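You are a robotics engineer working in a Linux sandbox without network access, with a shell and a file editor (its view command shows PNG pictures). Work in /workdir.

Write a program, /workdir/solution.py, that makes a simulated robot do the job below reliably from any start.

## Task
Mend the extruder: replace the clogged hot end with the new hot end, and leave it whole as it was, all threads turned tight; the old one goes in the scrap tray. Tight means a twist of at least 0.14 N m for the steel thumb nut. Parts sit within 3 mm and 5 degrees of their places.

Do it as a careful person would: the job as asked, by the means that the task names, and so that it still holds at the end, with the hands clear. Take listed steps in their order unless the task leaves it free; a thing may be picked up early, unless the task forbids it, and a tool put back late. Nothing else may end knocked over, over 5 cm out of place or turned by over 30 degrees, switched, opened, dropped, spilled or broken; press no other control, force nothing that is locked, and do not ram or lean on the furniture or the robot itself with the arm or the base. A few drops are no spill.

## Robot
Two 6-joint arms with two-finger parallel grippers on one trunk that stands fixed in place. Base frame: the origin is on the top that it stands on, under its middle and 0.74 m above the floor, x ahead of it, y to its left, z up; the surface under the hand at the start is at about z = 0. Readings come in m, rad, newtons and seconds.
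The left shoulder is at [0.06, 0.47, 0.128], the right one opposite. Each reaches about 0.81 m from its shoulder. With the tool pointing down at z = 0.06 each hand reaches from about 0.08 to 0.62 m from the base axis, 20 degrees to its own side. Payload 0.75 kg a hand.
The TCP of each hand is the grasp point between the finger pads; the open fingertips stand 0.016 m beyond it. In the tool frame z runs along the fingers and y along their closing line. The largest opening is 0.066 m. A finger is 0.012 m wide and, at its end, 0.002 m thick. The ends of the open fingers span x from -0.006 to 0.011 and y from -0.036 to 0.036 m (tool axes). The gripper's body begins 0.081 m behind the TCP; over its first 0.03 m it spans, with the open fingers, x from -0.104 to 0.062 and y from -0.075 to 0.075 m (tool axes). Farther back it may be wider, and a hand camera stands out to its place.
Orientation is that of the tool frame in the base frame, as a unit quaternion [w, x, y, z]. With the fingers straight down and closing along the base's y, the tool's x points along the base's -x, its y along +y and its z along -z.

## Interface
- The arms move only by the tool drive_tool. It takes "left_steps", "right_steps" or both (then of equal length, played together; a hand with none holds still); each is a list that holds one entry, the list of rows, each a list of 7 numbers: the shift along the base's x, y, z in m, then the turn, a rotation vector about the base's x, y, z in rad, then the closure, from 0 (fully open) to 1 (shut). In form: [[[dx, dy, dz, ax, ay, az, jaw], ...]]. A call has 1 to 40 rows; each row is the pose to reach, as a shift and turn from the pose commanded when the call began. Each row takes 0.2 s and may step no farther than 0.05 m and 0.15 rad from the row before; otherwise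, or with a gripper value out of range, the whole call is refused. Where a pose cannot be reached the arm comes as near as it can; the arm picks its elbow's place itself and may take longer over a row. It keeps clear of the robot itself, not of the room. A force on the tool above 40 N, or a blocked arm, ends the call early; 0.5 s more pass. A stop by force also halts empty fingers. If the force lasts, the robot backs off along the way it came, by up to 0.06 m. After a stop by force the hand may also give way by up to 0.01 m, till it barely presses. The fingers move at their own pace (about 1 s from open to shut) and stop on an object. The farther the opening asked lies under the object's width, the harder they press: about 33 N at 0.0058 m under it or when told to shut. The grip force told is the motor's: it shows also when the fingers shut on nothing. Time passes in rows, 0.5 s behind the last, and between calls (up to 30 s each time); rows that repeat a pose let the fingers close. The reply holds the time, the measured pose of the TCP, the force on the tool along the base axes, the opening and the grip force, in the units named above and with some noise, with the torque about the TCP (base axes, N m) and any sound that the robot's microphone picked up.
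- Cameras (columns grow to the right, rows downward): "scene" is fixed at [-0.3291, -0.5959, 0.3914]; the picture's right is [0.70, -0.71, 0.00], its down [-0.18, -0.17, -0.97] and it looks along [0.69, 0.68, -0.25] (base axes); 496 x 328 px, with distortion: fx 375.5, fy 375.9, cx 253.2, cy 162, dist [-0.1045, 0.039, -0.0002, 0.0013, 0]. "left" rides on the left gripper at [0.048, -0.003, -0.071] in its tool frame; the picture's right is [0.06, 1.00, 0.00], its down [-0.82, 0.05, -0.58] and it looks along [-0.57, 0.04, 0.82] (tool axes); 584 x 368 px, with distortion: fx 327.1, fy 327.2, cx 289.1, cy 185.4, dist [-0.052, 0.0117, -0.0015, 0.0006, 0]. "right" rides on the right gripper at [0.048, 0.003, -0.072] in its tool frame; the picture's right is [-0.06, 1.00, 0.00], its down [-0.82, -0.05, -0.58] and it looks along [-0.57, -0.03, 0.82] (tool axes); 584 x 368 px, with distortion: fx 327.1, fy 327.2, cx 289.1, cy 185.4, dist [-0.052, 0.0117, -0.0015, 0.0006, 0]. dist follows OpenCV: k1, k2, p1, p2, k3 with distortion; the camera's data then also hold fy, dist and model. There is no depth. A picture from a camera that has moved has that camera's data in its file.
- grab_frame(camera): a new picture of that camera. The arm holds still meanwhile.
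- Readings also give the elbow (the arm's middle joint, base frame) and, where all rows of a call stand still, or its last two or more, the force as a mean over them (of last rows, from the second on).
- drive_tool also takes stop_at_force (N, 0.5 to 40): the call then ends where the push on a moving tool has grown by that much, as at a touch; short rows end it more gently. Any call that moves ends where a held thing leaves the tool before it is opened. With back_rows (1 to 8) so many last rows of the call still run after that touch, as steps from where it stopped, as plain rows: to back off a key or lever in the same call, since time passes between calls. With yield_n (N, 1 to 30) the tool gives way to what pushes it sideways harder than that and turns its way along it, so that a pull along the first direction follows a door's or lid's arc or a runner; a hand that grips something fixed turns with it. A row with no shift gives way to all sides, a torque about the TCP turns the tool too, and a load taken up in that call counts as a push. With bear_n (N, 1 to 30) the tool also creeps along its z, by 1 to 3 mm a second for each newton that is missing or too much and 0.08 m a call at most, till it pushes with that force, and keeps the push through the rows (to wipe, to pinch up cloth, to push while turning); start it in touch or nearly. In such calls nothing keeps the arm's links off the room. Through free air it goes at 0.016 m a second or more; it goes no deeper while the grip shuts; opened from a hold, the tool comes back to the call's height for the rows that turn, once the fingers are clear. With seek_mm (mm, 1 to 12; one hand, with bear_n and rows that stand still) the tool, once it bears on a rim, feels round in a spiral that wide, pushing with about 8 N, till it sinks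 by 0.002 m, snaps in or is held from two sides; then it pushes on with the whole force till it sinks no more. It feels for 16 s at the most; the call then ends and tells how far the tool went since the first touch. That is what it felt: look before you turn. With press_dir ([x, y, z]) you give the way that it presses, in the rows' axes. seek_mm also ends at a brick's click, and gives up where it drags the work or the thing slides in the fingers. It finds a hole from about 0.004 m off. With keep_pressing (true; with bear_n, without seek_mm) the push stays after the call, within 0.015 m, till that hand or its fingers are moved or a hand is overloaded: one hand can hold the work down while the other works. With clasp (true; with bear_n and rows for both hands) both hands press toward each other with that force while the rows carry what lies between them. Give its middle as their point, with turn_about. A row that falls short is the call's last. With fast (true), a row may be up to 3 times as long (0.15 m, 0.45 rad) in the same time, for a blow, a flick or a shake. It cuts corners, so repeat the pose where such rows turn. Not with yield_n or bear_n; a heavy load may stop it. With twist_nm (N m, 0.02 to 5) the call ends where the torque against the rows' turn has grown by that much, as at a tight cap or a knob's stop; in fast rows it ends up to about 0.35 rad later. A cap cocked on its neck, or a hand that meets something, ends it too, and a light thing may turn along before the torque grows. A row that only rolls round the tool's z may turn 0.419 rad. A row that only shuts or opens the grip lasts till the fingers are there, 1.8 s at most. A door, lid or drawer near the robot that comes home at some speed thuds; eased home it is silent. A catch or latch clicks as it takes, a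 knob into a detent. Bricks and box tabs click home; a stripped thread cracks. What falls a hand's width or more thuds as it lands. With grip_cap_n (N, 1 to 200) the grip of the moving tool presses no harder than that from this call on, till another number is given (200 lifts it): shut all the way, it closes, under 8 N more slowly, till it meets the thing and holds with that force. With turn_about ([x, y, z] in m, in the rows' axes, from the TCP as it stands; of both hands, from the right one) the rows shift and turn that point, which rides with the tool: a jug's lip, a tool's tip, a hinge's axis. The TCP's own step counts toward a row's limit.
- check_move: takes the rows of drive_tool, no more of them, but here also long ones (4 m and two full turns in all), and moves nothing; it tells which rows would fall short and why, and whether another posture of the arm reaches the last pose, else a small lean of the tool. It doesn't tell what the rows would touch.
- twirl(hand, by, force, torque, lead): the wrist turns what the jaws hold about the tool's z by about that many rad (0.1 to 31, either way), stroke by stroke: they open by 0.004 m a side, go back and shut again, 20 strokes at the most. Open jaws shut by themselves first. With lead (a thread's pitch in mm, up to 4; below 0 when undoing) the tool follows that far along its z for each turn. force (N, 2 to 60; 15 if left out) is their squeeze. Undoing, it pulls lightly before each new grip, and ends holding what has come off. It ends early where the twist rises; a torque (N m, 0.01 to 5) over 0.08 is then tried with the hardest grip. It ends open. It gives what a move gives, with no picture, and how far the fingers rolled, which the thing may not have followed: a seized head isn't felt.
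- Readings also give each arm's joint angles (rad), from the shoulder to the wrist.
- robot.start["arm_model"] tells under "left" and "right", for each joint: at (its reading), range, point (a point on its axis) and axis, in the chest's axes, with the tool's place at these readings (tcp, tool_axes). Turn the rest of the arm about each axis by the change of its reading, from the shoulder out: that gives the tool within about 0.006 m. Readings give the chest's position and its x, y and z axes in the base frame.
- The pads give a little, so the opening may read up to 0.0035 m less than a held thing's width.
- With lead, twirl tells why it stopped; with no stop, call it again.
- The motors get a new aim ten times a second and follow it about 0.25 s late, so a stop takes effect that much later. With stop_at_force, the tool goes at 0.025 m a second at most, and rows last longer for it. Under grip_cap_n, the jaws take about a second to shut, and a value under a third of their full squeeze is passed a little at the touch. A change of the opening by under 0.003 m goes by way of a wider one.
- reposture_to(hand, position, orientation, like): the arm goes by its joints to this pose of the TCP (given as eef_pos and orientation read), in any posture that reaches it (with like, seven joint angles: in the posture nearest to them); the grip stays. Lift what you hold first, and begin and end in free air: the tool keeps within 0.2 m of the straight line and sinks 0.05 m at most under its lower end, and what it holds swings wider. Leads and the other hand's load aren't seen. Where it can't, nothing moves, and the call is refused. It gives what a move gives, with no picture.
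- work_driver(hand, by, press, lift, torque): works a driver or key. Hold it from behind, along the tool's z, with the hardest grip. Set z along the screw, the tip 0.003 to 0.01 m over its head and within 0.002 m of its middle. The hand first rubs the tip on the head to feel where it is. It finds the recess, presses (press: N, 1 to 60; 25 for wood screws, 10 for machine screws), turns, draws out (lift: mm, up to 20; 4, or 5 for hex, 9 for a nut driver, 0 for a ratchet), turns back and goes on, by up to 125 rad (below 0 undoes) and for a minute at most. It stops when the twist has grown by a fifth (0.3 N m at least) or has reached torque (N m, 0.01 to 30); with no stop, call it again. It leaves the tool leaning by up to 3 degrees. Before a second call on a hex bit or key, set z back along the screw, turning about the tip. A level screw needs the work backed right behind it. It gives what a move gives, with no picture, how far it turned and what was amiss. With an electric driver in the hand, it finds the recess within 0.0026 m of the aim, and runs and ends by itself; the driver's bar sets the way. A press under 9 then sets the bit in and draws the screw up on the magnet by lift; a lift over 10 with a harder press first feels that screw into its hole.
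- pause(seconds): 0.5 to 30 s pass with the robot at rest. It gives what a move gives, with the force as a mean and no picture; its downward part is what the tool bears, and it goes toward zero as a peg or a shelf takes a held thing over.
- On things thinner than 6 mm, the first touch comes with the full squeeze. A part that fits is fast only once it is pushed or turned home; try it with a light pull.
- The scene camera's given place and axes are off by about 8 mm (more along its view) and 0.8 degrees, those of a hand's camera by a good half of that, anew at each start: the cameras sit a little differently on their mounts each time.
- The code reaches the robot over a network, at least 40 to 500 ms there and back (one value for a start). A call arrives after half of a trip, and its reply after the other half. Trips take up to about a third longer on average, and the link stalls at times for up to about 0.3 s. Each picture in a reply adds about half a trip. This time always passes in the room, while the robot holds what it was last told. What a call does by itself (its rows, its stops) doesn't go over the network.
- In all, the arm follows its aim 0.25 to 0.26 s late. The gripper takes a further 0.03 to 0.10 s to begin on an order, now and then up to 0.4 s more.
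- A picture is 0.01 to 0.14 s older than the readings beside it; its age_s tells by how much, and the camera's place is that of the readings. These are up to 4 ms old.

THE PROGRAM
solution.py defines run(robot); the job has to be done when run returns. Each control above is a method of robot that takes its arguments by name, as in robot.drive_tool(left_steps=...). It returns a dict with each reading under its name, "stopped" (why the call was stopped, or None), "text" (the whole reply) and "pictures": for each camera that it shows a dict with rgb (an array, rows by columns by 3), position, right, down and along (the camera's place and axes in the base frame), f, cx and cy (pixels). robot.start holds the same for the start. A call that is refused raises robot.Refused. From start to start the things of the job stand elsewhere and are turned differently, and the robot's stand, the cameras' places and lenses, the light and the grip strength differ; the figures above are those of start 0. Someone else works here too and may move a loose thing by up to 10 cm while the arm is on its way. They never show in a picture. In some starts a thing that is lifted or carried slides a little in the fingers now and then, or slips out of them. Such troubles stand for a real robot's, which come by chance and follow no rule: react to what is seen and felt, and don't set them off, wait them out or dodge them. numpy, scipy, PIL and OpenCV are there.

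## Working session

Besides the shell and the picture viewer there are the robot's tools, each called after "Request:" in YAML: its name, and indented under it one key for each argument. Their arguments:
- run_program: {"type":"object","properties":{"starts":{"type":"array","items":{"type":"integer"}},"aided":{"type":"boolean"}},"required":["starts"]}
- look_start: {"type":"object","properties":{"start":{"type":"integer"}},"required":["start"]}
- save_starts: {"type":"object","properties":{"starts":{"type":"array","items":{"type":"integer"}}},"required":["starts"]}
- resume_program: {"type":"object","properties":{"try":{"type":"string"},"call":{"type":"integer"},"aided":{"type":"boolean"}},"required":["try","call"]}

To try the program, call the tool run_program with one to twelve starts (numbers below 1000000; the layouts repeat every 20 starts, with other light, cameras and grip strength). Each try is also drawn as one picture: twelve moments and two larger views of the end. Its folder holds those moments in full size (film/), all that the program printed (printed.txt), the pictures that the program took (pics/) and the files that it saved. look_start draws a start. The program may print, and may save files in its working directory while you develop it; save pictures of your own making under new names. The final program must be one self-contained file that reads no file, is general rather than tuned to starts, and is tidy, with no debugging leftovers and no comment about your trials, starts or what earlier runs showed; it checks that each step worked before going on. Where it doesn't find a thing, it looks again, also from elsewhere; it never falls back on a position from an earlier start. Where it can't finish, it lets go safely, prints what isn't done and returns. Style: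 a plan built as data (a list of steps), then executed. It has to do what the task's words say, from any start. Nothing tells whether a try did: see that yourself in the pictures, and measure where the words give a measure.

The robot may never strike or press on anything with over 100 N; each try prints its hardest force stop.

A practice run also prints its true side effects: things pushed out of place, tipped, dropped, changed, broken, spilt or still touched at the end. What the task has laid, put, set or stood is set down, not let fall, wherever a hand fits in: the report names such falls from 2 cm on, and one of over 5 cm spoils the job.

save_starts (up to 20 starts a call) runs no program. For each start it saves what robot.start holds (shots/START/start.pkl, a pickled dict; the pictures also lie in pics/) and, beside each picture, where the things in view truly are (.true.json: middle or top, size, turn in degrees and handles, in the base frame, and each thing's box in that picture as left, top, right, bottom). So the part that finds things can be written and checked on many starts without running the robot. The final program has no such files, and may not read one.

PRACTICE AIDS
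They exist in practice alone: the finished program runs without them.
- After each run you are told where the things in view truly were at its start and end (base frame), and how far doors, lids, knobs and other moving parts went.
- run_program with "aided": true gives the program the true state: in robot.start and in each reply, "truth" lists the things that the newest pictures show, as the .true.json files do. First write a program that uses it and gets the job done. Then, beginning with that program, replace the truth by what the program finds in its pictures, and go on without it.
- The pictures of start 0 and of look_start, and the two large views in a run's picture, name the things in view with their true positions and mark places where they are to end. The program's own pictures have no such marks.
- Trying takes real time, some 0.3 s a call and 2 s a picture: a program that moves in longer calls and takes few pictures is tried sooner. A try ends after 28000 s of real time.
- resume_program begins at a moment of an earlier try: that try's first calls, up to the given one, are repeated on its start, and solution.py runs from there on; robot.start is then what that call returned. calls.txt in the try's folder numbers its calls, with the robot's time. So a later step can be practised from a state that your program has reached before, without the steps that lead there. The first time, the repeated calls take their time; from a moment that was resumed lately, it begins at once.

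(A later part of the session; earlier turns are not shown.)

```bash
cd /workdir && wc -l src/*.py && cat src/i_steps.py
```

```text
   94 src/a_head.py
   87 src/b_solid.py
   86 src/c_shapes.py
  233 src/d_vision.py
  328 src/e_arm.py
  331 src/f_scene.py
  190 src/g_way.py
  139 src/h_looking.py
  447 src/i_steps.py
 1935 total

# ---------------------------------------------------------------- taking and putting

NEARBY = [(0, 0), (0, 0), (1.3, 0), (-1.3, 0), (0, 1.3), (0, -1.3), (1.8, 1.8), (-1.8, -1.8), (1.8, -1.8), (-1.8, 1.8)]


def close_on(hand, part, grip):
    hand.set_opening(0)
    if abs(hand.opening - grip.width) > 3 * MM:
        raise Trouble("the fingers haven't got the " + part.name)


def take_hold(hand, part, grip):
    part.pose, part.holder, part.grip, hand.load = inverse(hand.tool()) @ part.pose, hand, grip, part


def slide_to(hand, T, enough):
    """Moves the held part up or down its seat toward the tool's pose T, and eases it sideways wherever it sticks.

    Tells whether it came near enough.
    """
    back = np.sign(hand.tool()[2, 3] - T[2, 3]) * MM
    for shift in NEARBY[1:] * 2:
        goal = shifted(T, 1.5 * MM * np.r_[shift, 0])
        if any(shift):
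            hand.straight(shifted(goal, (hand.tool()[2, 3] + back - goal[2, 3]) * UP), free=False)
        if hand.creep(goal, 8.5 * MM, 5 * MM) < enough:
            return True
        #DEV note('sticks', shift)
    return False


def reach_for(scene, part, onward):
    """Brings a hand before the part and looks at it, till it lies still there; gives the hand and the grip."""
    for _ in range(5):
        if not part.found:
            find(scene, part)
        choices = grip_choices(scene, part, part.pose, onward)
        if not choices:
            return None
        hand, part.pose, grip = choices[0]
        #DEV note('best grip', part.name, hand.side, show(part.pose @ grip.pose), len(choices))
        before = part.pose @ grip.pose
        travel(scene, hand, before @ BACK)
        if check_on(scene, hand, part) and norm(between(before, part.pose @ grip.pose) / spread(7, 10)) < 1:
            return hand, grip
    raise Trouble("the " + part.name + " is not where it was seen")


def pick_up(scene, part, onward):
    """Grips the part and lifts it clear; tells whether there was room for a hand."""
    choice = reach_for(scene, part, onward)
    if choice is None:
        return False
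    hand, grip = choice
    T, rise = part.pose @ grip.pose, part.rise + 8 * MM if part.near_seat() else 22 * MM
    hand.set_opening(grip.opening)
    hand.settle(T @ BACK, PAD, 1.5 * MM, 3)
    if hand.creep(T @ pose([0, 0, -4 * MM]), 6 * MM) > 7 * MM:
        raise Trouble("the fingers met something beside the " + part.name)
    hand.settle(T, PAD, 0.7 * MM, 5)
    close_on(hand, part, grip)
    take_hold(hand, part, grip)
    above = shifted(hand.tool(), rise * UP)
    if not slide_to(hand, above, 8 * MM):
        slide_to(hand, shifted(T, -9 * MM * UP), 12.5 * MM)
        release(scene, part)
        raise Trouble("the " + part.name + " sticks")
    hand.straight(above)
    look_in_hand(scene, part)
    return True


def back_off(hand, opening):
    hand.set_opening(opening)
    hand.straight(hand.tool() @ BACK)


def release(scene, part):
    """Lets go of the part where it rests, draws back and checks that it is still there."""
    hand = part.holder
    hand.relax()
    hand.let_go()
    back_off(hand, part.grip.opening)
    if not check_on(scene, hand, part):
        find(scene, part)


def set_down(scene, part, T):
    """Lowers the held part to the pose T, till it is felt to rest there, and lets go."""
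    hand = part.holder
    travel(scene, hand, shifted(T, 18 * MM * UP) @ inverse(part.pose))
    look_in_hand(scene, part)
    hand.settle(shifted(T, 6 * MM * UP) @ inverse(part.pose), PAD, 2 * MM, 2)
    left = hand.creep(shifted(T, -20 * MM * UP) @ inverse(part.pose), 4.5 * MM, 4 * MM)
    #DEV note('set down', part.name, 'height', round(left / MM - 20, 1))
    if not 4 * MM < left < 29 * MM:
        raise Trouble("the " + part.name + " doesn't come to rest where it should")
    release(scene, part)


def set_aside(scene, part):
    set_down(scene, part, best_place(scene, part, free_spots(scene, part, part.holder), 16))


def fetch(scene, part, ends):
    """Ends with the part in a grip that suits one of these poses; if need be, it is first moved to a free spot."""
    for _ in range(4):
        onward = onward_costs(scene, part, part.grips, ends)
        if not (part.holder or pick_up(scene, part, onward)
                or pick_up(scene, part, onward_costs(scene, part, part.spare_grips, None))):
            part.found = False
            break
        if ends is None or part.grip in part.grips and any(
                stance(scene, part.holder, part, T, part.grip, part.pose) < np.inf for T in ends):
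            return
        spots = (T for T in free_spots(scene, part, part.holder)
                 if len(grip_choices(scene, part, T, onward)) > (5 if part.round else 0))
        set_down(scene, part, best_place(scene, part, spots, 6))
    raise Trouble("no hand can get at the " + part.name)


def enter(scene, part, seat, depth):
    """Brings the held part over its seat and lets the studs or the hole take it, by up to this depth."""
    hand, entry = part.holder, part.box[0, 2] * UP
    arms = carry(part.pose, part.points) - PAD
    dip = np.linalg.norm(arms[:, ::2], axis=1).max() - (carry(part.pose, entry) - PAD) @ part.pose[:3, 2] * -1

    def over(height, shift=(0, 0)):
        return shifted(seat, np.r_[shift, 0] * MM + (part.rise + height) * UP) @ inverse(part.pose)

    def look_again():
        view = hand.look()
        scene.sight_stand(view)
        if not (look_in_hand(scene, part, view) and stance(scene, hand, part, seat, part.grip, part.pose) < np.inf):
            set_aside(scene, part)
            raise Trouble("the " + part.name + " doesn't lie right in the fingers")

    travel(scene, hand, over(16 * MM + 0.7 * dip))
    look_again()
    hand.settle(over(8 * MM), carry(part.pose, entry), 1.5 * MM)
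    for shift in NEARBY:
        look_again()
        hand.settle(over(3 * MM, shift), carry(part.pose, entry), 0.4 * MM)
        hand.lean(seat[2, 3] + part.rise - depth - part.where()[2, 3])
        #DEV note('enter', part.name, shift, mmdeg(part.off_seat()))
        if part.off_seat()[2] < part.rise - 3 * MM:
            return
        hand.lean(depth)
        hand.straight(over(7 * MM))
    raise Trouble("the " + part.name + " doesn't find its seat")


def seated(part):
    off = part.off_seat()
    #DEV note('off seat', part.name, mmdeg(off))
    return part.found and not part.holder and norm(off[:3]) < 2.2 * MM and norm(off[3:]) < 3.5 * DEG


# ---------------------------------------------------------------- the nuts

STROKE = 5.4                   # rad; nearly all that the wrist can roll
PITCH = 0.7 * MM
BESIDE_MOTOR = 25.5 * MM       # the opening at which the fingers pass between a nut and the motor
SNUG = 0.11                    # N m; a twist that tells that the nut is down
FIRM = (0.24, 0.22, 0.2, 0.18, 0.16)    # N m; the job asks for 0.14, and the most that the fingers can give is taken


def round_nut(hand, part, height, roll):
    """The tool's pose with the pads round a nut at this height over its seat, and the wrist rolled so far."""
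    T = shifted(part.seat, height * UP) @ part.grips[0].pose
    q = hand.joints(T) if hand.joints(T) is not None else hand.joints(T @ place_mm(0, 0, 0, 90))
    if q is None:
        return None
    yaw = heading(hand.tool(q)[:3, 0]) - heading(T[:3, 0]) + q[5] - roll
    return shifted(part.seat, height * UP) @ pose(axes=rot(yaw * UP)) @ part.grips[0].pose


def nut_hand(scene, part):
    """The hand that reaches this nut's stud with the least strain."""
    def cost(hand):
        T = round_nut(hand, part, 30 * MM, 0.0)
        q = None if T is None else hand.joints(T)
        return np.inf if q is None else strain(hand, q)
    return min(scene.hands, key=cost)


def come_to_nut(scene, part, roll):
    """Puts the open fingers round a nut that is on its stud; gives the hand and the nut's height."""
    hand = nut_hand(scene, part)
    travel(scene, hand, round_nut(hand, part, 38 * MM, roll))
    if not (check_on(scene, hand, part) and part.near_seat()):
        raise Trouble("the " + part.name + " is not seen on its stud")
    height = max(part.off_seat()[2], 0.0) if part.off_seat()[2] > 1.2 * MM else 0.0
    hand.set_opening(BESIDE_MOTOR)
    hand.settle(round_nut(hand, part, height + 13 * MM, roll), PAD, 0.8 * MM, 6)
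    if hand.creep(round_nut(hand, part, height + 2 * MM, roll)) > 5 * MM:
        raise Trouble("the fingers met something beside the " + part.name)
    hand.settle(round_nut(hand, part, height, roll), PAD, 0.7 * MM, 4)
    return hand, height


def grip_again(hand, part, height, roll):
    """Opens the fingers a little, rolls the wrist back and grips the nut anew."""
    hand.set_opening(BESIDE_MOTOR)
    if norm((carry(hand.tool(), PAD) - part.seat[:3, 3])[:2]) > 1.8 * MM:
        hand.settle(round_nut(hand, part, height + 2 * MM, hand.q[5]), PAD, MM, 3)
    hand.spin(hand.aim[5] - roll, PAD)
    hand.settle(round_nut(hand, part, height, roll), PAD, 1.3 * MM, 4)
    close_on(hand, part, part.grips[0])


def comes_off(hand):
    """Whether the nut in the fingers follows a light pull; if not, the pull is taken back."""
    aim = hand.aim
    behind = hand.lean(8 * MM)
    #DEV note('pull', round(behind / MM, 1))
    if behind > 5 * MM:
        hand.send([aim])
    return behind <= 5 * MM


def unscrew(scene, part):
    """Turns the nut off its stud, and ends holding it."""
    hand, height = come_to_nut(scene, part, STROKE / 2)
    close_on(hand, part, part.grips[0])
    scene.untouched = False
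    for _ in range(16):
        rise = PITCH * STROKE / (2 * np.pi) * (height < 4.2 * MM)
        hand.spin(STROKE, PAD, rise)
        height += rise
        part.pose = shifted(part.seat, height * UP)
        if height > 3.8 * MM and comes_off(hand):
            grip = part.grips[0]
            part.pose = hand.tool() @ inverse(grip.pose)
            take_hold(hand, part, grip)
            hand.straight(shifted(hand.tool(), 16 * MM * UP))
            if not look_in_hand(scene, part):
                raise Trouble("the " + part.name + " doesn't lie right in the fingers")
            return
        grip_again(hand, part, height, STROKE / 2)
    raise Trouble("the " + part.name + " doesn't come off")


def start_thread(scene, part):
    """Sets the held nut on its stud and turns it till the thread has taken it; gives the hand."""
    hand = part.holder
    wanted = round_nut(hand, part, 20 * MM, -STROKE / 2) @ part.pose
    enter(scene, part, part.seat @ pose(axes=rot(heading(wanted[:3, 0]) * UP)), 9 * MM)
    middle, height = part.pose[:3, 3], part.off_seat()[2]
    hand.let_go()
    for _ in range(4):
        hand.spin(-STROKE, middle, -PITCH)
        if not comes_off(hand):
            hand.relax()
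            return hand
        hand.lean(-9 * MM)
        hand.relax()
        grip_again(hand, part, height, -STROKE / 2)
        middle = PAD
    raise Trouble("the thread doesn't take the " + part.name)


def turn_till(hand, part, height, angle, twist, step=0.38):
    """Grips the nut anew and turns it on by up to this angle; tells whether it resisted with this twist."""
    grip_again(hand, part, height, -STROKE / 2)
    resisted = not hand.spin(-angle, PAD, -PITCH * angle / (2 * np.pi) * (height > 0), step, twist_nm=twist)
    #DEV note('turn', part.name, angle, twist, resisted, round(hand.q[5] + STROKE / 2, 2), hand.opening)
    hand.relax()
    return resisted and hand.opening > part.grips[0].width - 1.2 * MM


def screw_down(hand, part, height):
    """Runs the nut down its thread and makes it tight; tells whether a firm twist was reached twice over."""
    part.pose = part.seat
    for twist in FIRM:
        for _ in range(12):
            if turn_till(hand, part, height, STROKE, SNUG):
                break
            height = max(height - PITCH * STROKE / (2 * np.pi), 0.0)
        else:
            return False
        height = 0.0
        if turn_till(hand, part, height, 1.0, twist) and turn_till(hand, part, height, 1.0, twist, 0.2):
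            #DEV note('tightened', part.name, twist)
            return True
    return False


# ---------------------------------------------------------------- the steps of the job

def off_the_extruder(part):
    return part.found and not part.holder and part.centre()[2] < 45 * MM and norm(part.centre()[:2]) > 50 * MM


def take_off_nut(scene, name):
    part = scene.parts[name]
    if not part.found:
        find(scene, part)
    if not part.holder and part.near_seat():
        unscrew(scene, part)
    take_off(scene, name)


def take_off(scene, name):
    part = scene.parts[name]
    if not part.found:
        find(scene, part)
    if not off_the_extruder(part):
        fetch(scene, part, None)
        set_aside(scene, part)
    if not off_the_extruder(part):
        raise Trouble("the " + name + " is not on the table")


def in_tray(scene, part):
    local = carry(inverse(scene.tray.pose) @ part.where(), part.points)
    return part.found and not part.holder and (np.abs(local).max(0) < np.array([78, 58, 45]) * MM).all()


def scrap(scene, name):
    part = scene.parts[name]
    if not part.found:
        find(scene, part)
    if not part.holder:
        find(scene, scene.tray)
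    if not in_tray(scene, part):
        fetch(scene, part, list(places_in_tray(scene, part)))
        for _ in range(3):
            T, before = best_place(scene, part, places_in_tray(scene, part)), scene.tray.pose
            travel(scene, part.holder, shifted(T, 50 * MM * UP) @ inverse(part.pose))
            if not spot(scene, part.holder.look(), scene.tray):
                raise Trouble("the tray is not where it was")
            if norm(between(before, scene.tray.pose) / spread(8, 8)) < 1:
                break
        set_down(scene, part, best_place(scene, part, places_in_tray(scene, part)))
    if not in_tray(scene, part):
        raise Trouble("the " + name + " is not in the tray")


def put_on(scene, name):
    part = scene.parts[name]
    if not part.found:
        find(scene, part)
    if not seated(part):
        fetch(scene, part, part.turned(part.seat))
        seat = best_place(scene, part, part.turned(part.seat))
        enter(scene, part, seat, 8 * MM)
        if not slide_to(part.holder, shifted(seat, -9 * MM * UP) @ inverse(part.pose), 12.5 * MM):
            raise Trouble("the " + name + " sticks above its seat")
        release(scene, part)
    if not seated(part):
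        raise Trouble("the " + name + " doesn't sit right")
    part.pose = part.seat


def put_on_nut(scene, name):
    part = scene.parts[name]
    if not part.found:
        find(scene, part)
    if not part.holder and part.near_seat():
        hand, height = come_to_nut(scene, part, -STROKE / 2)
    else:
        fetch(scene, part, part.turned(part.seat)[::6])
        hand, height = start_thread(scene, part), 3.5 * MM
    tight = screw_down(hand, part, height)
    back_off(hand, BESIDE_MOTOR)
    if not (check_on(scene, hand, part) and seated(part)):
        raise Trouble("the " + name + " is not down on the motor unit")
    if not tight:
        raise Trouble("the " + name + " is not tight")
    part.pose = part.seat


def clear_hands(scene):
    for hand in scene.hands:
        park(scene, hand)


PLAN = [("find the extruder", find_extruder),
        ("calibrate the right hand", calibrate, "right"),
        ("calibrate the left hand", calibrate, "left"),
        ("find the tray and the new hot end", survey),
        ("take off the right nut", take_off_nut, "right nut"),
        ("take off the left nut", take_off_nut, "left nut"),
        ("take off the motor unit", take_off, "motor unit"),
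        ("take off the clamp plate", take_off, "clamp plate"),
        ("lay the clogged hot end in the scrap tray", scrap, "clogged hot end"),
        ("put in the new hot end", put_on, "new hot end"),
        ("put on the clamp plate", put_on, "clamp plate"),
        ("put on the motor unit", put_on, "motor unit"),
        ("screw on the right nut", put_on_nut, "right nut"),
        ("screw on the left nut", put_on_nut, "left nut"),
        ("take the hands away", clear_hands)]
CAUTION = (1, 1, 0.7, 0.7, 0.5, 0.5, 0.35)     # the share of its usual margins that the hand keeps in each attempt at a step


def get_clear(scene):
    """After trouble, lifts a held part off whatever it touches, and draws empty fingers back."""
    for hand in scene.hands:
        if hand.parked:
            continue
        hand.relax()
        part = hand.load
        if part:
            rise = part.rise + 10 * MM - part.off_seat()[2] if part.near_seat() else 15 * MM
            if slide_to(hand, shifted(hand.tool(), rise * UP), 8 * MM):
                continue
            hand.relax()
            hand.let_go().found = False
        if clearance(scene, hand, hand.q, hand.opening, berth=WIDE_BERTH) < 1 or hand.closure == 1:
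            back_off(hand, min(max(hand.opening + 7 * MM * (hand.closure == 1), BESIDE_MOTOR), FULL_OPENING))


def safely(action, *arguments):
    """Runs the action; gives what went wrong, or None."""
    try:
        action(*arguments)
    except Exception as trouble:
        #DEV report(action, trouble, arguments[0].robot.n)
        return str(trouble)
    return None


def give_up(scene):
    for hand in scene.hands:
        if hand.load:
            safely(set_aside, scene, hand.load)
        safely(park, scene, hand)


def run(robot):
    #DEV robot = Tape(robot)
    scene = Scene(robot)
    for number, (title, action, *arguments) in enumerate(PLAN):
        #DEV note('=====', title, robot.n); keep(scene, number)
        for scene.caution in CAUTION:
            trouble = safely(action, scene, *arguments)
            if trouble is None:
                break
            if safely(get_clear, scene):
                safely(get_clear, scene)
        else:
            give_up(scene)
            print("Stopped, because " + trouble + ". Not done: " + "; ".join(step[0] for step in PLAN[number:]) + ".")
            return
    print("The extruder is mended.")
```

```bash
cd /workdir && cat src/a_head.py src/e_arm.py
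```

```text
"""Replaces the clogged hot end of the extruder and puts the extruder together again.

The job is a list of steps (PLAN, at the end of this file).  Every part is found by fitting
a model of its edges to the pictures of the hand cameras.  The same fits tell how the hands
truly stand, which the joint readings give only roughly.
"""
from copy import copy
from functools import lru_cache, partial

import cv2
import numpy as np
from scipy.spatial.transform import Rotation

MM = 0.001
DEG = np.pi / 180
UP = np.array([0.0, 0.0, 1.0])


# ---------------------------------------------------------------- poses (4 x 4 matrices)

def rot(vector):
    return cv2.Rodrigues(np.array(vector, float))[0]


def rotvec(matrix):
    return Rotation.from_matrix(matrix).as_rotvec()


def square(axes):
    """The rotation whose columns are nearest to these three axes."""
    u, _, vt = np.linalg.svd(np.array(axes, float).T)
    return u @ vt


def pose(place=(0, 0, 0), axes=None):
    T = np.eye(4)
    T[:3, 3] = place
    if axes is not None:
        T[:3, :3] = axes
    return T


def place_mm(x, y, z, yaw=0.0, pitch=0.0):
    """A pose from millimetres and degrees."""
    return pose(np.array([x, y, z]) * MM, rot([0, 0, yaw * DEG]) @ rot([0, pitch * DEG, 0]))


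def inverse(T):
    return pose(-T[:3, :3].T @ T[:3, 3], T[:3, :3].T)


def carry(T, points):
    return np.asarray(points, float) @ T[:3, :3].T + T[:3, 3]


def shifted(T, shift):
    return pose(T[:3, 3] + shift, T[:3, :3])


def nudge(twist, centre):
    """The motion that turns by twist[3:] about centre and shifts by twist[:3]."""
    R = rot(twist[3:])
    return pose(centre - R @ centre + twist[:3], R)


def between(A, B):
    """Shift and turn, along the base axes, that lead from pose A to pose B."""
    return np.r_[B[:3, 3] - A[:3, 3], rotvec(B[:3, :3] @ A[:3, :3].T)]


def moved(T, twist):
    return pose(T[:3, 3] + twist[:3], rot(twist[3:]) @ T[:3, :3])


def norm(vector):
    return float(np.linalg.norm(vector))


def unit(vector):
    return np.asarray(vector, float) / max(norm(vector), 1e-12)


def heading(vector):
    return float(np.arctan2(vector[1], vector[0]))


def wrap(angle):
    return (angle + np.pi) % (2 * np.pi) - np.pi


def spread(shift_mm, turn_deg):
    """Standard deviations of a pose, from one or three values for each half."""
    return np.r_[np.broadcast_to(shift_mm, 3) * MM, np.broadcast_to(turn_deg, 3) * DEG]


# ---------------------------------------------------------------- the arms

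JOINTS = [0, 1, 3, 4, 5, 6]
PLAY = np.array([3.0, 12.5, 6.5, 2.5, 3.5, 2.5]) * 1e-3    # how far a joint trails its command, in rad
FINE = [1, 3, 4, 5]
FRICTION = np.array([24.0, 24.0, 11.0])                    # force readings beyond these, in N, mean a contact
FULL_OPENING = 66 * MM
DOWN = np.diag([-1.0, 1.0, -1.0])


class Trouble(Exception):
    """A step didn't work."""


def screws(axes, points, centre):
    """How the centre shifts and turns, in columns, with a turn about each of these lines."""
    return np.vstack([np.cross(axes, centre - points).T, axes.T])


class Chain:
    """The kinematics of an arm, in the base frame. The last joint counts as turning about the tool's z."""

    def __init__(self, model, chest):
        self.tool = chest @ pose(model["tcp"], square(model["tool_axes"]))
        self.points = carry(chest, np.array(model["point"])[JOINTS])
        axes = np.array([chest[:3, :3] @ unit(model["axis"][j]) for j in JOINTS])
        self.signs = np.r_[np.ones(5), np.sign(axes[5] @ self.tool[:3, 2])]
        self.axes, self.start = axes * self.signs[:, None], np.array(model["at"])[JOINTS] * self.signs
        self.limits = np.sort(np.array(model["range"])[JOINTS] * self.signs[:, None])

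    def forward(self, q):
        """The tool's pose, and a point on and the direction of each joint's axis."""
        R, t, points, axes = np.eye(3), np.zeros(3), np.empty((6, 3)), np.empty((6, 3))
        for i in range(6):
            points[i], axes[i] = R @ self.points[i] + t, R @ self.axes[i]
            R = R @ rot(self.axes[i] * (q[i] - self.start[i]))
            t = points[i] - R @ self.points[i]
        return pose(t, R) @ self.tool, points, axes

    def solve(self, T, q):
        """The joint angles next to q that give this pose, or None."""
        for _ in range(30):
            now, points, axes = self.forward(q)
            error = between(now, T)
            if np.abs(error).max() < 1e-5:
                return q
            J = screws(axes, points, now[:3, 3])
            step = np.linalg.solve(J.T @ J + 1e-6 * np.eye(6), J.T @ error)
            q = q + step / max(1.0, np.abs(step).max() / 0.5)
        return None

    def posture(self, T):
        """The joint angles for this pose with the elbow up and the wrist bent down, or None."""
        wrist = carry(T, [0, 0, -norm(self.tool[:3, 3] - self.points[4])])
        swing = wrap(heading(wrist - self.points[1]) - heading(self.points[4] - self.points[1]))
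        q = np.array([self.start[0] + swing * self.axes[0, 2], 0.0, 1.4, 0.0, 1.4, 0.0])
        now, _, axes = self.forward(q)
        q[5] = between(now, T)[3:] @ axes[5]
        q = self.solve(T, q)
        if q is not None and wrap(q[4]) < 0:
            q = np.r_[q[:3], q[3] + np.pi, -q[4], q[5] + np.pi]
        return None if q is None else wrap(q)

    def ease(self, q):
        """Positive where the joints are clear of their stops, the elbow is bent and the wrist is not straight."""
        return min(np.minimum(q - self.limits[:, 0], self.limits[:, 1] - q).min() - 0.04, q[2] - 0.35, q[4] - 0.3)


class Calibration:
    """How each arm, its camera and its fingers differ from the readings, and where the base is beside the stand.

    The stand's frame is the frame of the whole job: x across it, y along it, z up from the table.
    A sighting compares a camera's pose, as a picture shows it, with camera(centre), which gives
    that pose as the state has it and how it shifts and turns about the centre with each part of the state.
    """

    def __init__(self):
        arm = np.r_[np.array([1.5, 1.5, 1.5, 3, 3, 3]) * DEG, spread(4.5, 0.45), np.full(3, MM)]
        self.prior = np.diag(np.r_[arm, arm, 3.0, 3.0, 3.0] ** -2)
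        self.state, self.covariance, self.sightings = np.zeros(len(self.prior)), np.linalg.inv(self.prior), []

    def base(self):
        x, y, yaw = self.state[-3:]
        return pose([x, y, 0], rot(yaw * UP))

    def doubt(self, camera, centre):
        rates = camera(centre)[1]
        return np.sqrt(np.diag(rates @ self.covariance @ rates.T))

    def learn(self, camera, shown, fit, floor):
        self.sightings.append((camera, shown, fit.centre, np.linalg.inv(fit.covariance + np.diag(floor ** 2))))
        for _ in range(12):
            information, pull = self.prior.copy(), -self.prior @ self.state
            for camera, shown, centre, weight in self.sightings:
                expected, rates = camera(centre)
                motion = shown @ inverse(expected)
                error = np.r_[carry(motion, centre) - centre, rotvec(motion[:3, :3])]
                trust = rates.T @ weight / np.sqrt(1 + error @ weight @ error / 8)
                information, pull = information + trust @ rates, pull + trust @ error
            self.covariance = np.linalg.inv(information)
            self.state = self.state + self.covariance @ pull
            if pull @ self.covariance @ pull < 0.05:
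                break


class Hand:
    """An arm with its gripper and camera. Joint angles are as read; poses are true ones, in the stand's frame."""

    def __init__(self, robot, side, calibration):
        start = robot.start
        self.robot, self.side, self.calibration = robot, side, calibration
        own = np.arange(15) + 15 * (side == "right")
        self.of_joints, self.of_mount, self.of_fingers = own[:6], own[6:12], own[12:]    # its share of the calibration
        self.outward = 1 if side == "left" else -1
        self.chain = Chain(start["arm_model"][side], pose(start["chest position"], square(start["chest axes"])))
        self.given_mount = inverse(self.chain.tool) @ camera_pose(start["pictures"][side])
        self.q, self.closure, self.load, self.parked = self.chain.start, 0.0, None, False
        self.blank = View(start["pictures"][side])
        self.read(start)
        commanded = self.chain.tool.copy()
        if norm(rotvec(commanded[:3, :3] @ DOWN)) < 3 * DEG:
            commanded[:3, :3] = DOWN
        self.aim, self.sag = self.q, self.chain.solve(commanded, self.q) - self.q

    def finger_offset(self):
        return self.calibration.state[self.of_fingers]

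    def axes(self, q):
        """The tool's pose, and a point on and the direction of each joint's axis."""
        base = self.calibration.base()
        tool, points, axes = self.chain.forward(q + self.calibration.state[self.of_joints])
        return base @ tool @ pose(self.finger_offset()), carry(base, points), axes @ base[:3, :3].T

    def tool(self, q=None):
        return self.axes(self.q if q is None else q)[0]

    def skeleton(self, q):
        """Where the shoulder, the elbow and the wrist are."""
        return self.axes(q)[1][[1, 2, 4]]

    def mount(self):
        return moved(self.given_mount, self.calibration.state[self.of_mount])

    def camera_on_tool(self, tool, centre):
        """The camera, in the sense of Calibration, on a tool of known pose."""
        eye, rates = tool @ self.mount(), np.zeros((6, len(self.calibration.state)))
        rates[:3, self.of_mount[:3]] = tool[:3, :3]
        rates[:, self.of_mount[3:]] = screws(tool[:3, :3].T, eye[:3, 3], centre)
        return eye, rates

    def camera_on_arm(self, q, centre):
        """The camera, in the sense of Calibration, at these joint angles."""
        tool, points, axes = self.axes(q)
        eye, rates = self.camera_on_tool(tool, centre)
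        rates[:3, self.of_fingers] = tool[:3, :3]
        rates[:, self.of_joints] = screws(axes, points, centre)
        rates[:, -3:] = np.c_[np.eye(6, 2), screws(UP[None], self.calibration.base()[:3, 3], centre)]
        return eye, rates

    def joints(self, T, near=None, least=0.0):
        """The readings at which the tool has the pose T, or None where that is not within easy reach."""
        offsets = self.calibration.state[self.of_joints]
        T = inverse(self.calibration.base()) @ T @ pose(-self.finger_offset())
        q = self.chain.posture(T) if near is None else self.chain.solve(T, near + offsets)
        return q - offsets if q is not None and self.chain.ease(q - offsets) > least else None

    def line(self, T, start=None, step=8 * MM):
        """Joint angles along the straight way to the pose T, or None."""
        path = [self.q if start is None else start]
        origin, least = self.tool(path[0]), min(self.chain.ease(path[0]), 0.0) - 0.03
        way = between(origin, T)
        for part in np.linspace(0, 1, 2 + int(max(norm(way[:3]) / step, norm(way[3:]) / 0.12)))[1:]:
            path.append(self.joints(moved(origin, way * part), path[-1], least))
            if path[-1] is None:
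                return None
        return path[1:]

    def read(self, reply):
        w, x, y, z = reply[self.side + "_orientation"]
        T = pose(reply[self.side + "_eef_pos"], Rotation.from_quat([x, y, z, w]).as_matrix())
        rough = np.array(reply[self.side + "_joint angles"])[JOINTS] * self.chain.signs
        q = self.chain.solve(T, rough)
        self.q, self.opening = rough if q is None else q, reply[self.side + "_gripper_width"]
        self.force = np.array(reply[self.side + "_force"])
        return reply

    def send(self, aims, closure=None, **options):
        """Commands these joint angles, one set to a row; tells whether all were run or an option stopped them."""
        self.closure, self.parked = self.closure if closure is None else closure, False
        for first in range(0, len(aims), 40):
            origin = self.chain.forward(self.aim + self.sag)[0]
            rows = [[*map(float, between(origin, self.chain.forward(aim + self.sag)[0])), self.closure]
                    for aim in aims[first:first + 40]]
            reply = self.read(self.robot.drive_tool(**{self.side + "_steps": [rows]}, **options))
            stop = reply["stopped"] or ("out of reach" if "out of reach" in reply["text"] else "")
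            self.aim = self.q - self.sag if stop else aims[first + len(rows) - 1]
            if stop and "torque" not in stop:
                raise Trouble("the " + self.side + " arm stopped: " + stop)
            if self.load and self.opening < self.load.grip.width - 5 * MM:
                part = self.let_go()
                part.found = False
                raise Trouble("the " + part.name + " slipped out of the fingers")
            if stop:
                return False
        return True

    def let_go(self):
        """Notes that the part in the hand stays where it is now."""
        part, self.load = self.load, None
        part.pose, part.holder = self.tool() @ part.pose, None
        return part

    def follow(self, path, free=True):
        """Moves through the joint angles of the path, with each joint led by its play.

        In free air the command then stands in the middle of the play, wherever the arm has got to.
        """
        aims, side, last = [], np.zeros(6), self.q if free else self.aim
        for q in path:
            moving = np.abs(q - last) > 0.0006
            side, last = np.where(moving, np.sign(q - last), side), np.where(moving, q, last)
            aims.append(q + side * PLAY)
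        self.send(self.in_steps([self.aim] + aims) + [aims[-1]] * 2 + [path[-1]])
        if free:
            if norm(self.force / FRICTION) > 1 and norm(between(self.tool(), self.tool(self.aim))[:3]) > 2 * MM:
                self.relax()
                raise Trouble("the " + self.side + " hand met something")
            self.aim, self.sag = self.q, self.sag + self.aim - self.q

    def straight(self, T, free=True):
        path = self.line(T)
        if path is None:
            raise Trouble("the " + self.side + " arm cannot move straight there")
        self.follow(path, free)

    def creep(self, T, slack=5 * MM, step=8 * MM):
        """Goes straight to T in short moves till the tool is held up; gives the distance that is left."""
        path, way = self.line(T, step=step), unit(T[:3, 3] - self.tool()[:3, 3])
        if path is None:
            raise Trouble("the " + self.side + " arm cannot move straight there")
        for q in path:
            self.follow([q], free=False)
            #DEV note('   creep', mmdeg(between(self.tool(), self.tool(self.aim))))
            if between(self.tool(), self.tool(self.aim))[:3] @ way > slack or norm(self.force / FRICTION) > 1:
                break
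        return between(self.tool(), T)[:3] @ way

    def in_steps(self, aims):
        """The same way, with more rows where one would be too long."""
        poses, rows = [self.chain.forward(q)[0] for q in aims], []
        for a, b, A, B in zip(aims, aims[1:], poses, poses[1:]):
            way = between(A, B)
            n = 1 + int(max(norm(way[:3]) / 0.035, norm(way[3:]) / 0.125, np.abs(b - a).max() / 0.16))
            rows += [a + (b - a) * k / n for k in range(1, n + 1)]
        return rows

    def rates(self, point):
        """How a point that rides on the tool shifts and turns with each joint."""
        tool, points, axes = self.axes(self.q)
        return screws(axes, points, carry(tool, point))

    def settle(self, T, point=(0, 0, 0), within=0.4 * MM, tries=10):
        """Corrects the pose in free air, and gives the error that is left at this point of the tool.

        The last millimetres are left to the shoulder and the wrist, while friction holds the other joints still.
        """
        point, scale, sag = np.asarray(point, float), np.array([1, 1, 0.4, 0, 0, 0.05]), self.sag
        for attempt in range(tries + 1):
            error = between(self.tool() @ pose(point), T @ pose(point))
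            #DEV note('   settle', mmdeg(error))
            upright = norm(error[3:5]) < (0.7 + 0.15 * attempt) * DEG
            if upright and norm(error * scale) < within or attempt == tries:
                return error
            rates, step = self.rates(point)[:, FINE] * scale[:, None], np.zeros(6)
            step[FINE] = np.linalg.solve(rates.T @ rates + 1e-4 * np.eye(4), rates.T @ (error * scale))
            step[FINE] *= np.linalg.norm(rates, axis=0) * np.abs(step[FINE]) > 0.45 * within
            try:
                if norm(error[:3]) > 3 * MM or not upright or np.abs(step).max() > 1.5 * DEG:
                    self.straight(T)
                else:
                    self.follow([self.q + 0.8 * step])
            except Trouble:
                self.aim, self.sag = self.aim + self.sag - sag, sag
                raise

    def spin(self, angle, point, rise=0.0, step=0.38, **options):
        """Rolls the tool about its z through a point of it; anticlockwise, seen from the wrist, if positive."""
        start, aims = self.chain.forward(self.aim + self.sag)[0], [self.aim]
        for part in np.linspace(0, 1, 2 + int(abs(angle) / step))[1:]:
            T = start @ nudge(np.array([0, 0, -rise, 0, 0, -angle]) * part, point + self.finger_offset())
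            aims.append(self.chain.solve(T, aims[-1] + self.sag) - self.sag)
        return self.send(aims[1:], **options)

    def lean(self, rise):
        """Commands the tool up or down by the shoulder alone; gives how far it stays behind."""
        step, height = np.zeros(6), self.tool()[2, 3] + rise
        step[1] = rise / self.rates(np.zeros(3))[2, 1]
        aim = np.where(step == 0, self.aim, self.q + step + np.sign(step) * PLAY)
        self.send(self.in_steps([self.aim, (self.aim + aim) / 2, aim, aim]))
        return (height - self.tool()[2, 3]) * np.sign(rise)

    def relax(self):
        """Takes the push off whatever the tool touches."""
        self.send(self.in_steps([self.aim, self.q]))

    def set_opening(self, opening):
        closure = float(np.clip(1 - opening / FULL_OPENING, 0, 1))
        if closure != self.closure:
            self.send([self.aim] * 2, closure)

    def look(self):
        view = View(self.robot.grab_frame(camera=self.side)["pictures"][self.side])
        q = self.chain.solve(view.pose @ inverse(self.given_mount), self.q)
        view.hand, view.q, view.opening = self, self.q if q is None else q, self.opening
        return self.place(view)

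    def imagine(self, q):
        """A view with the camera's place at these joint angles, to tell what it could show."""
        view = copy(self.blank)
        view.hand, view.q, view.opening = self, q, self.opening if self.load else FULL_OPENING
        return self.place(view)

    def place(self, view):
        """Gives the view the pose that the calibration now says."""
        view.tool = self.tool(view.q)
        view.pose = view.tool @ self.mount()
        return view
```

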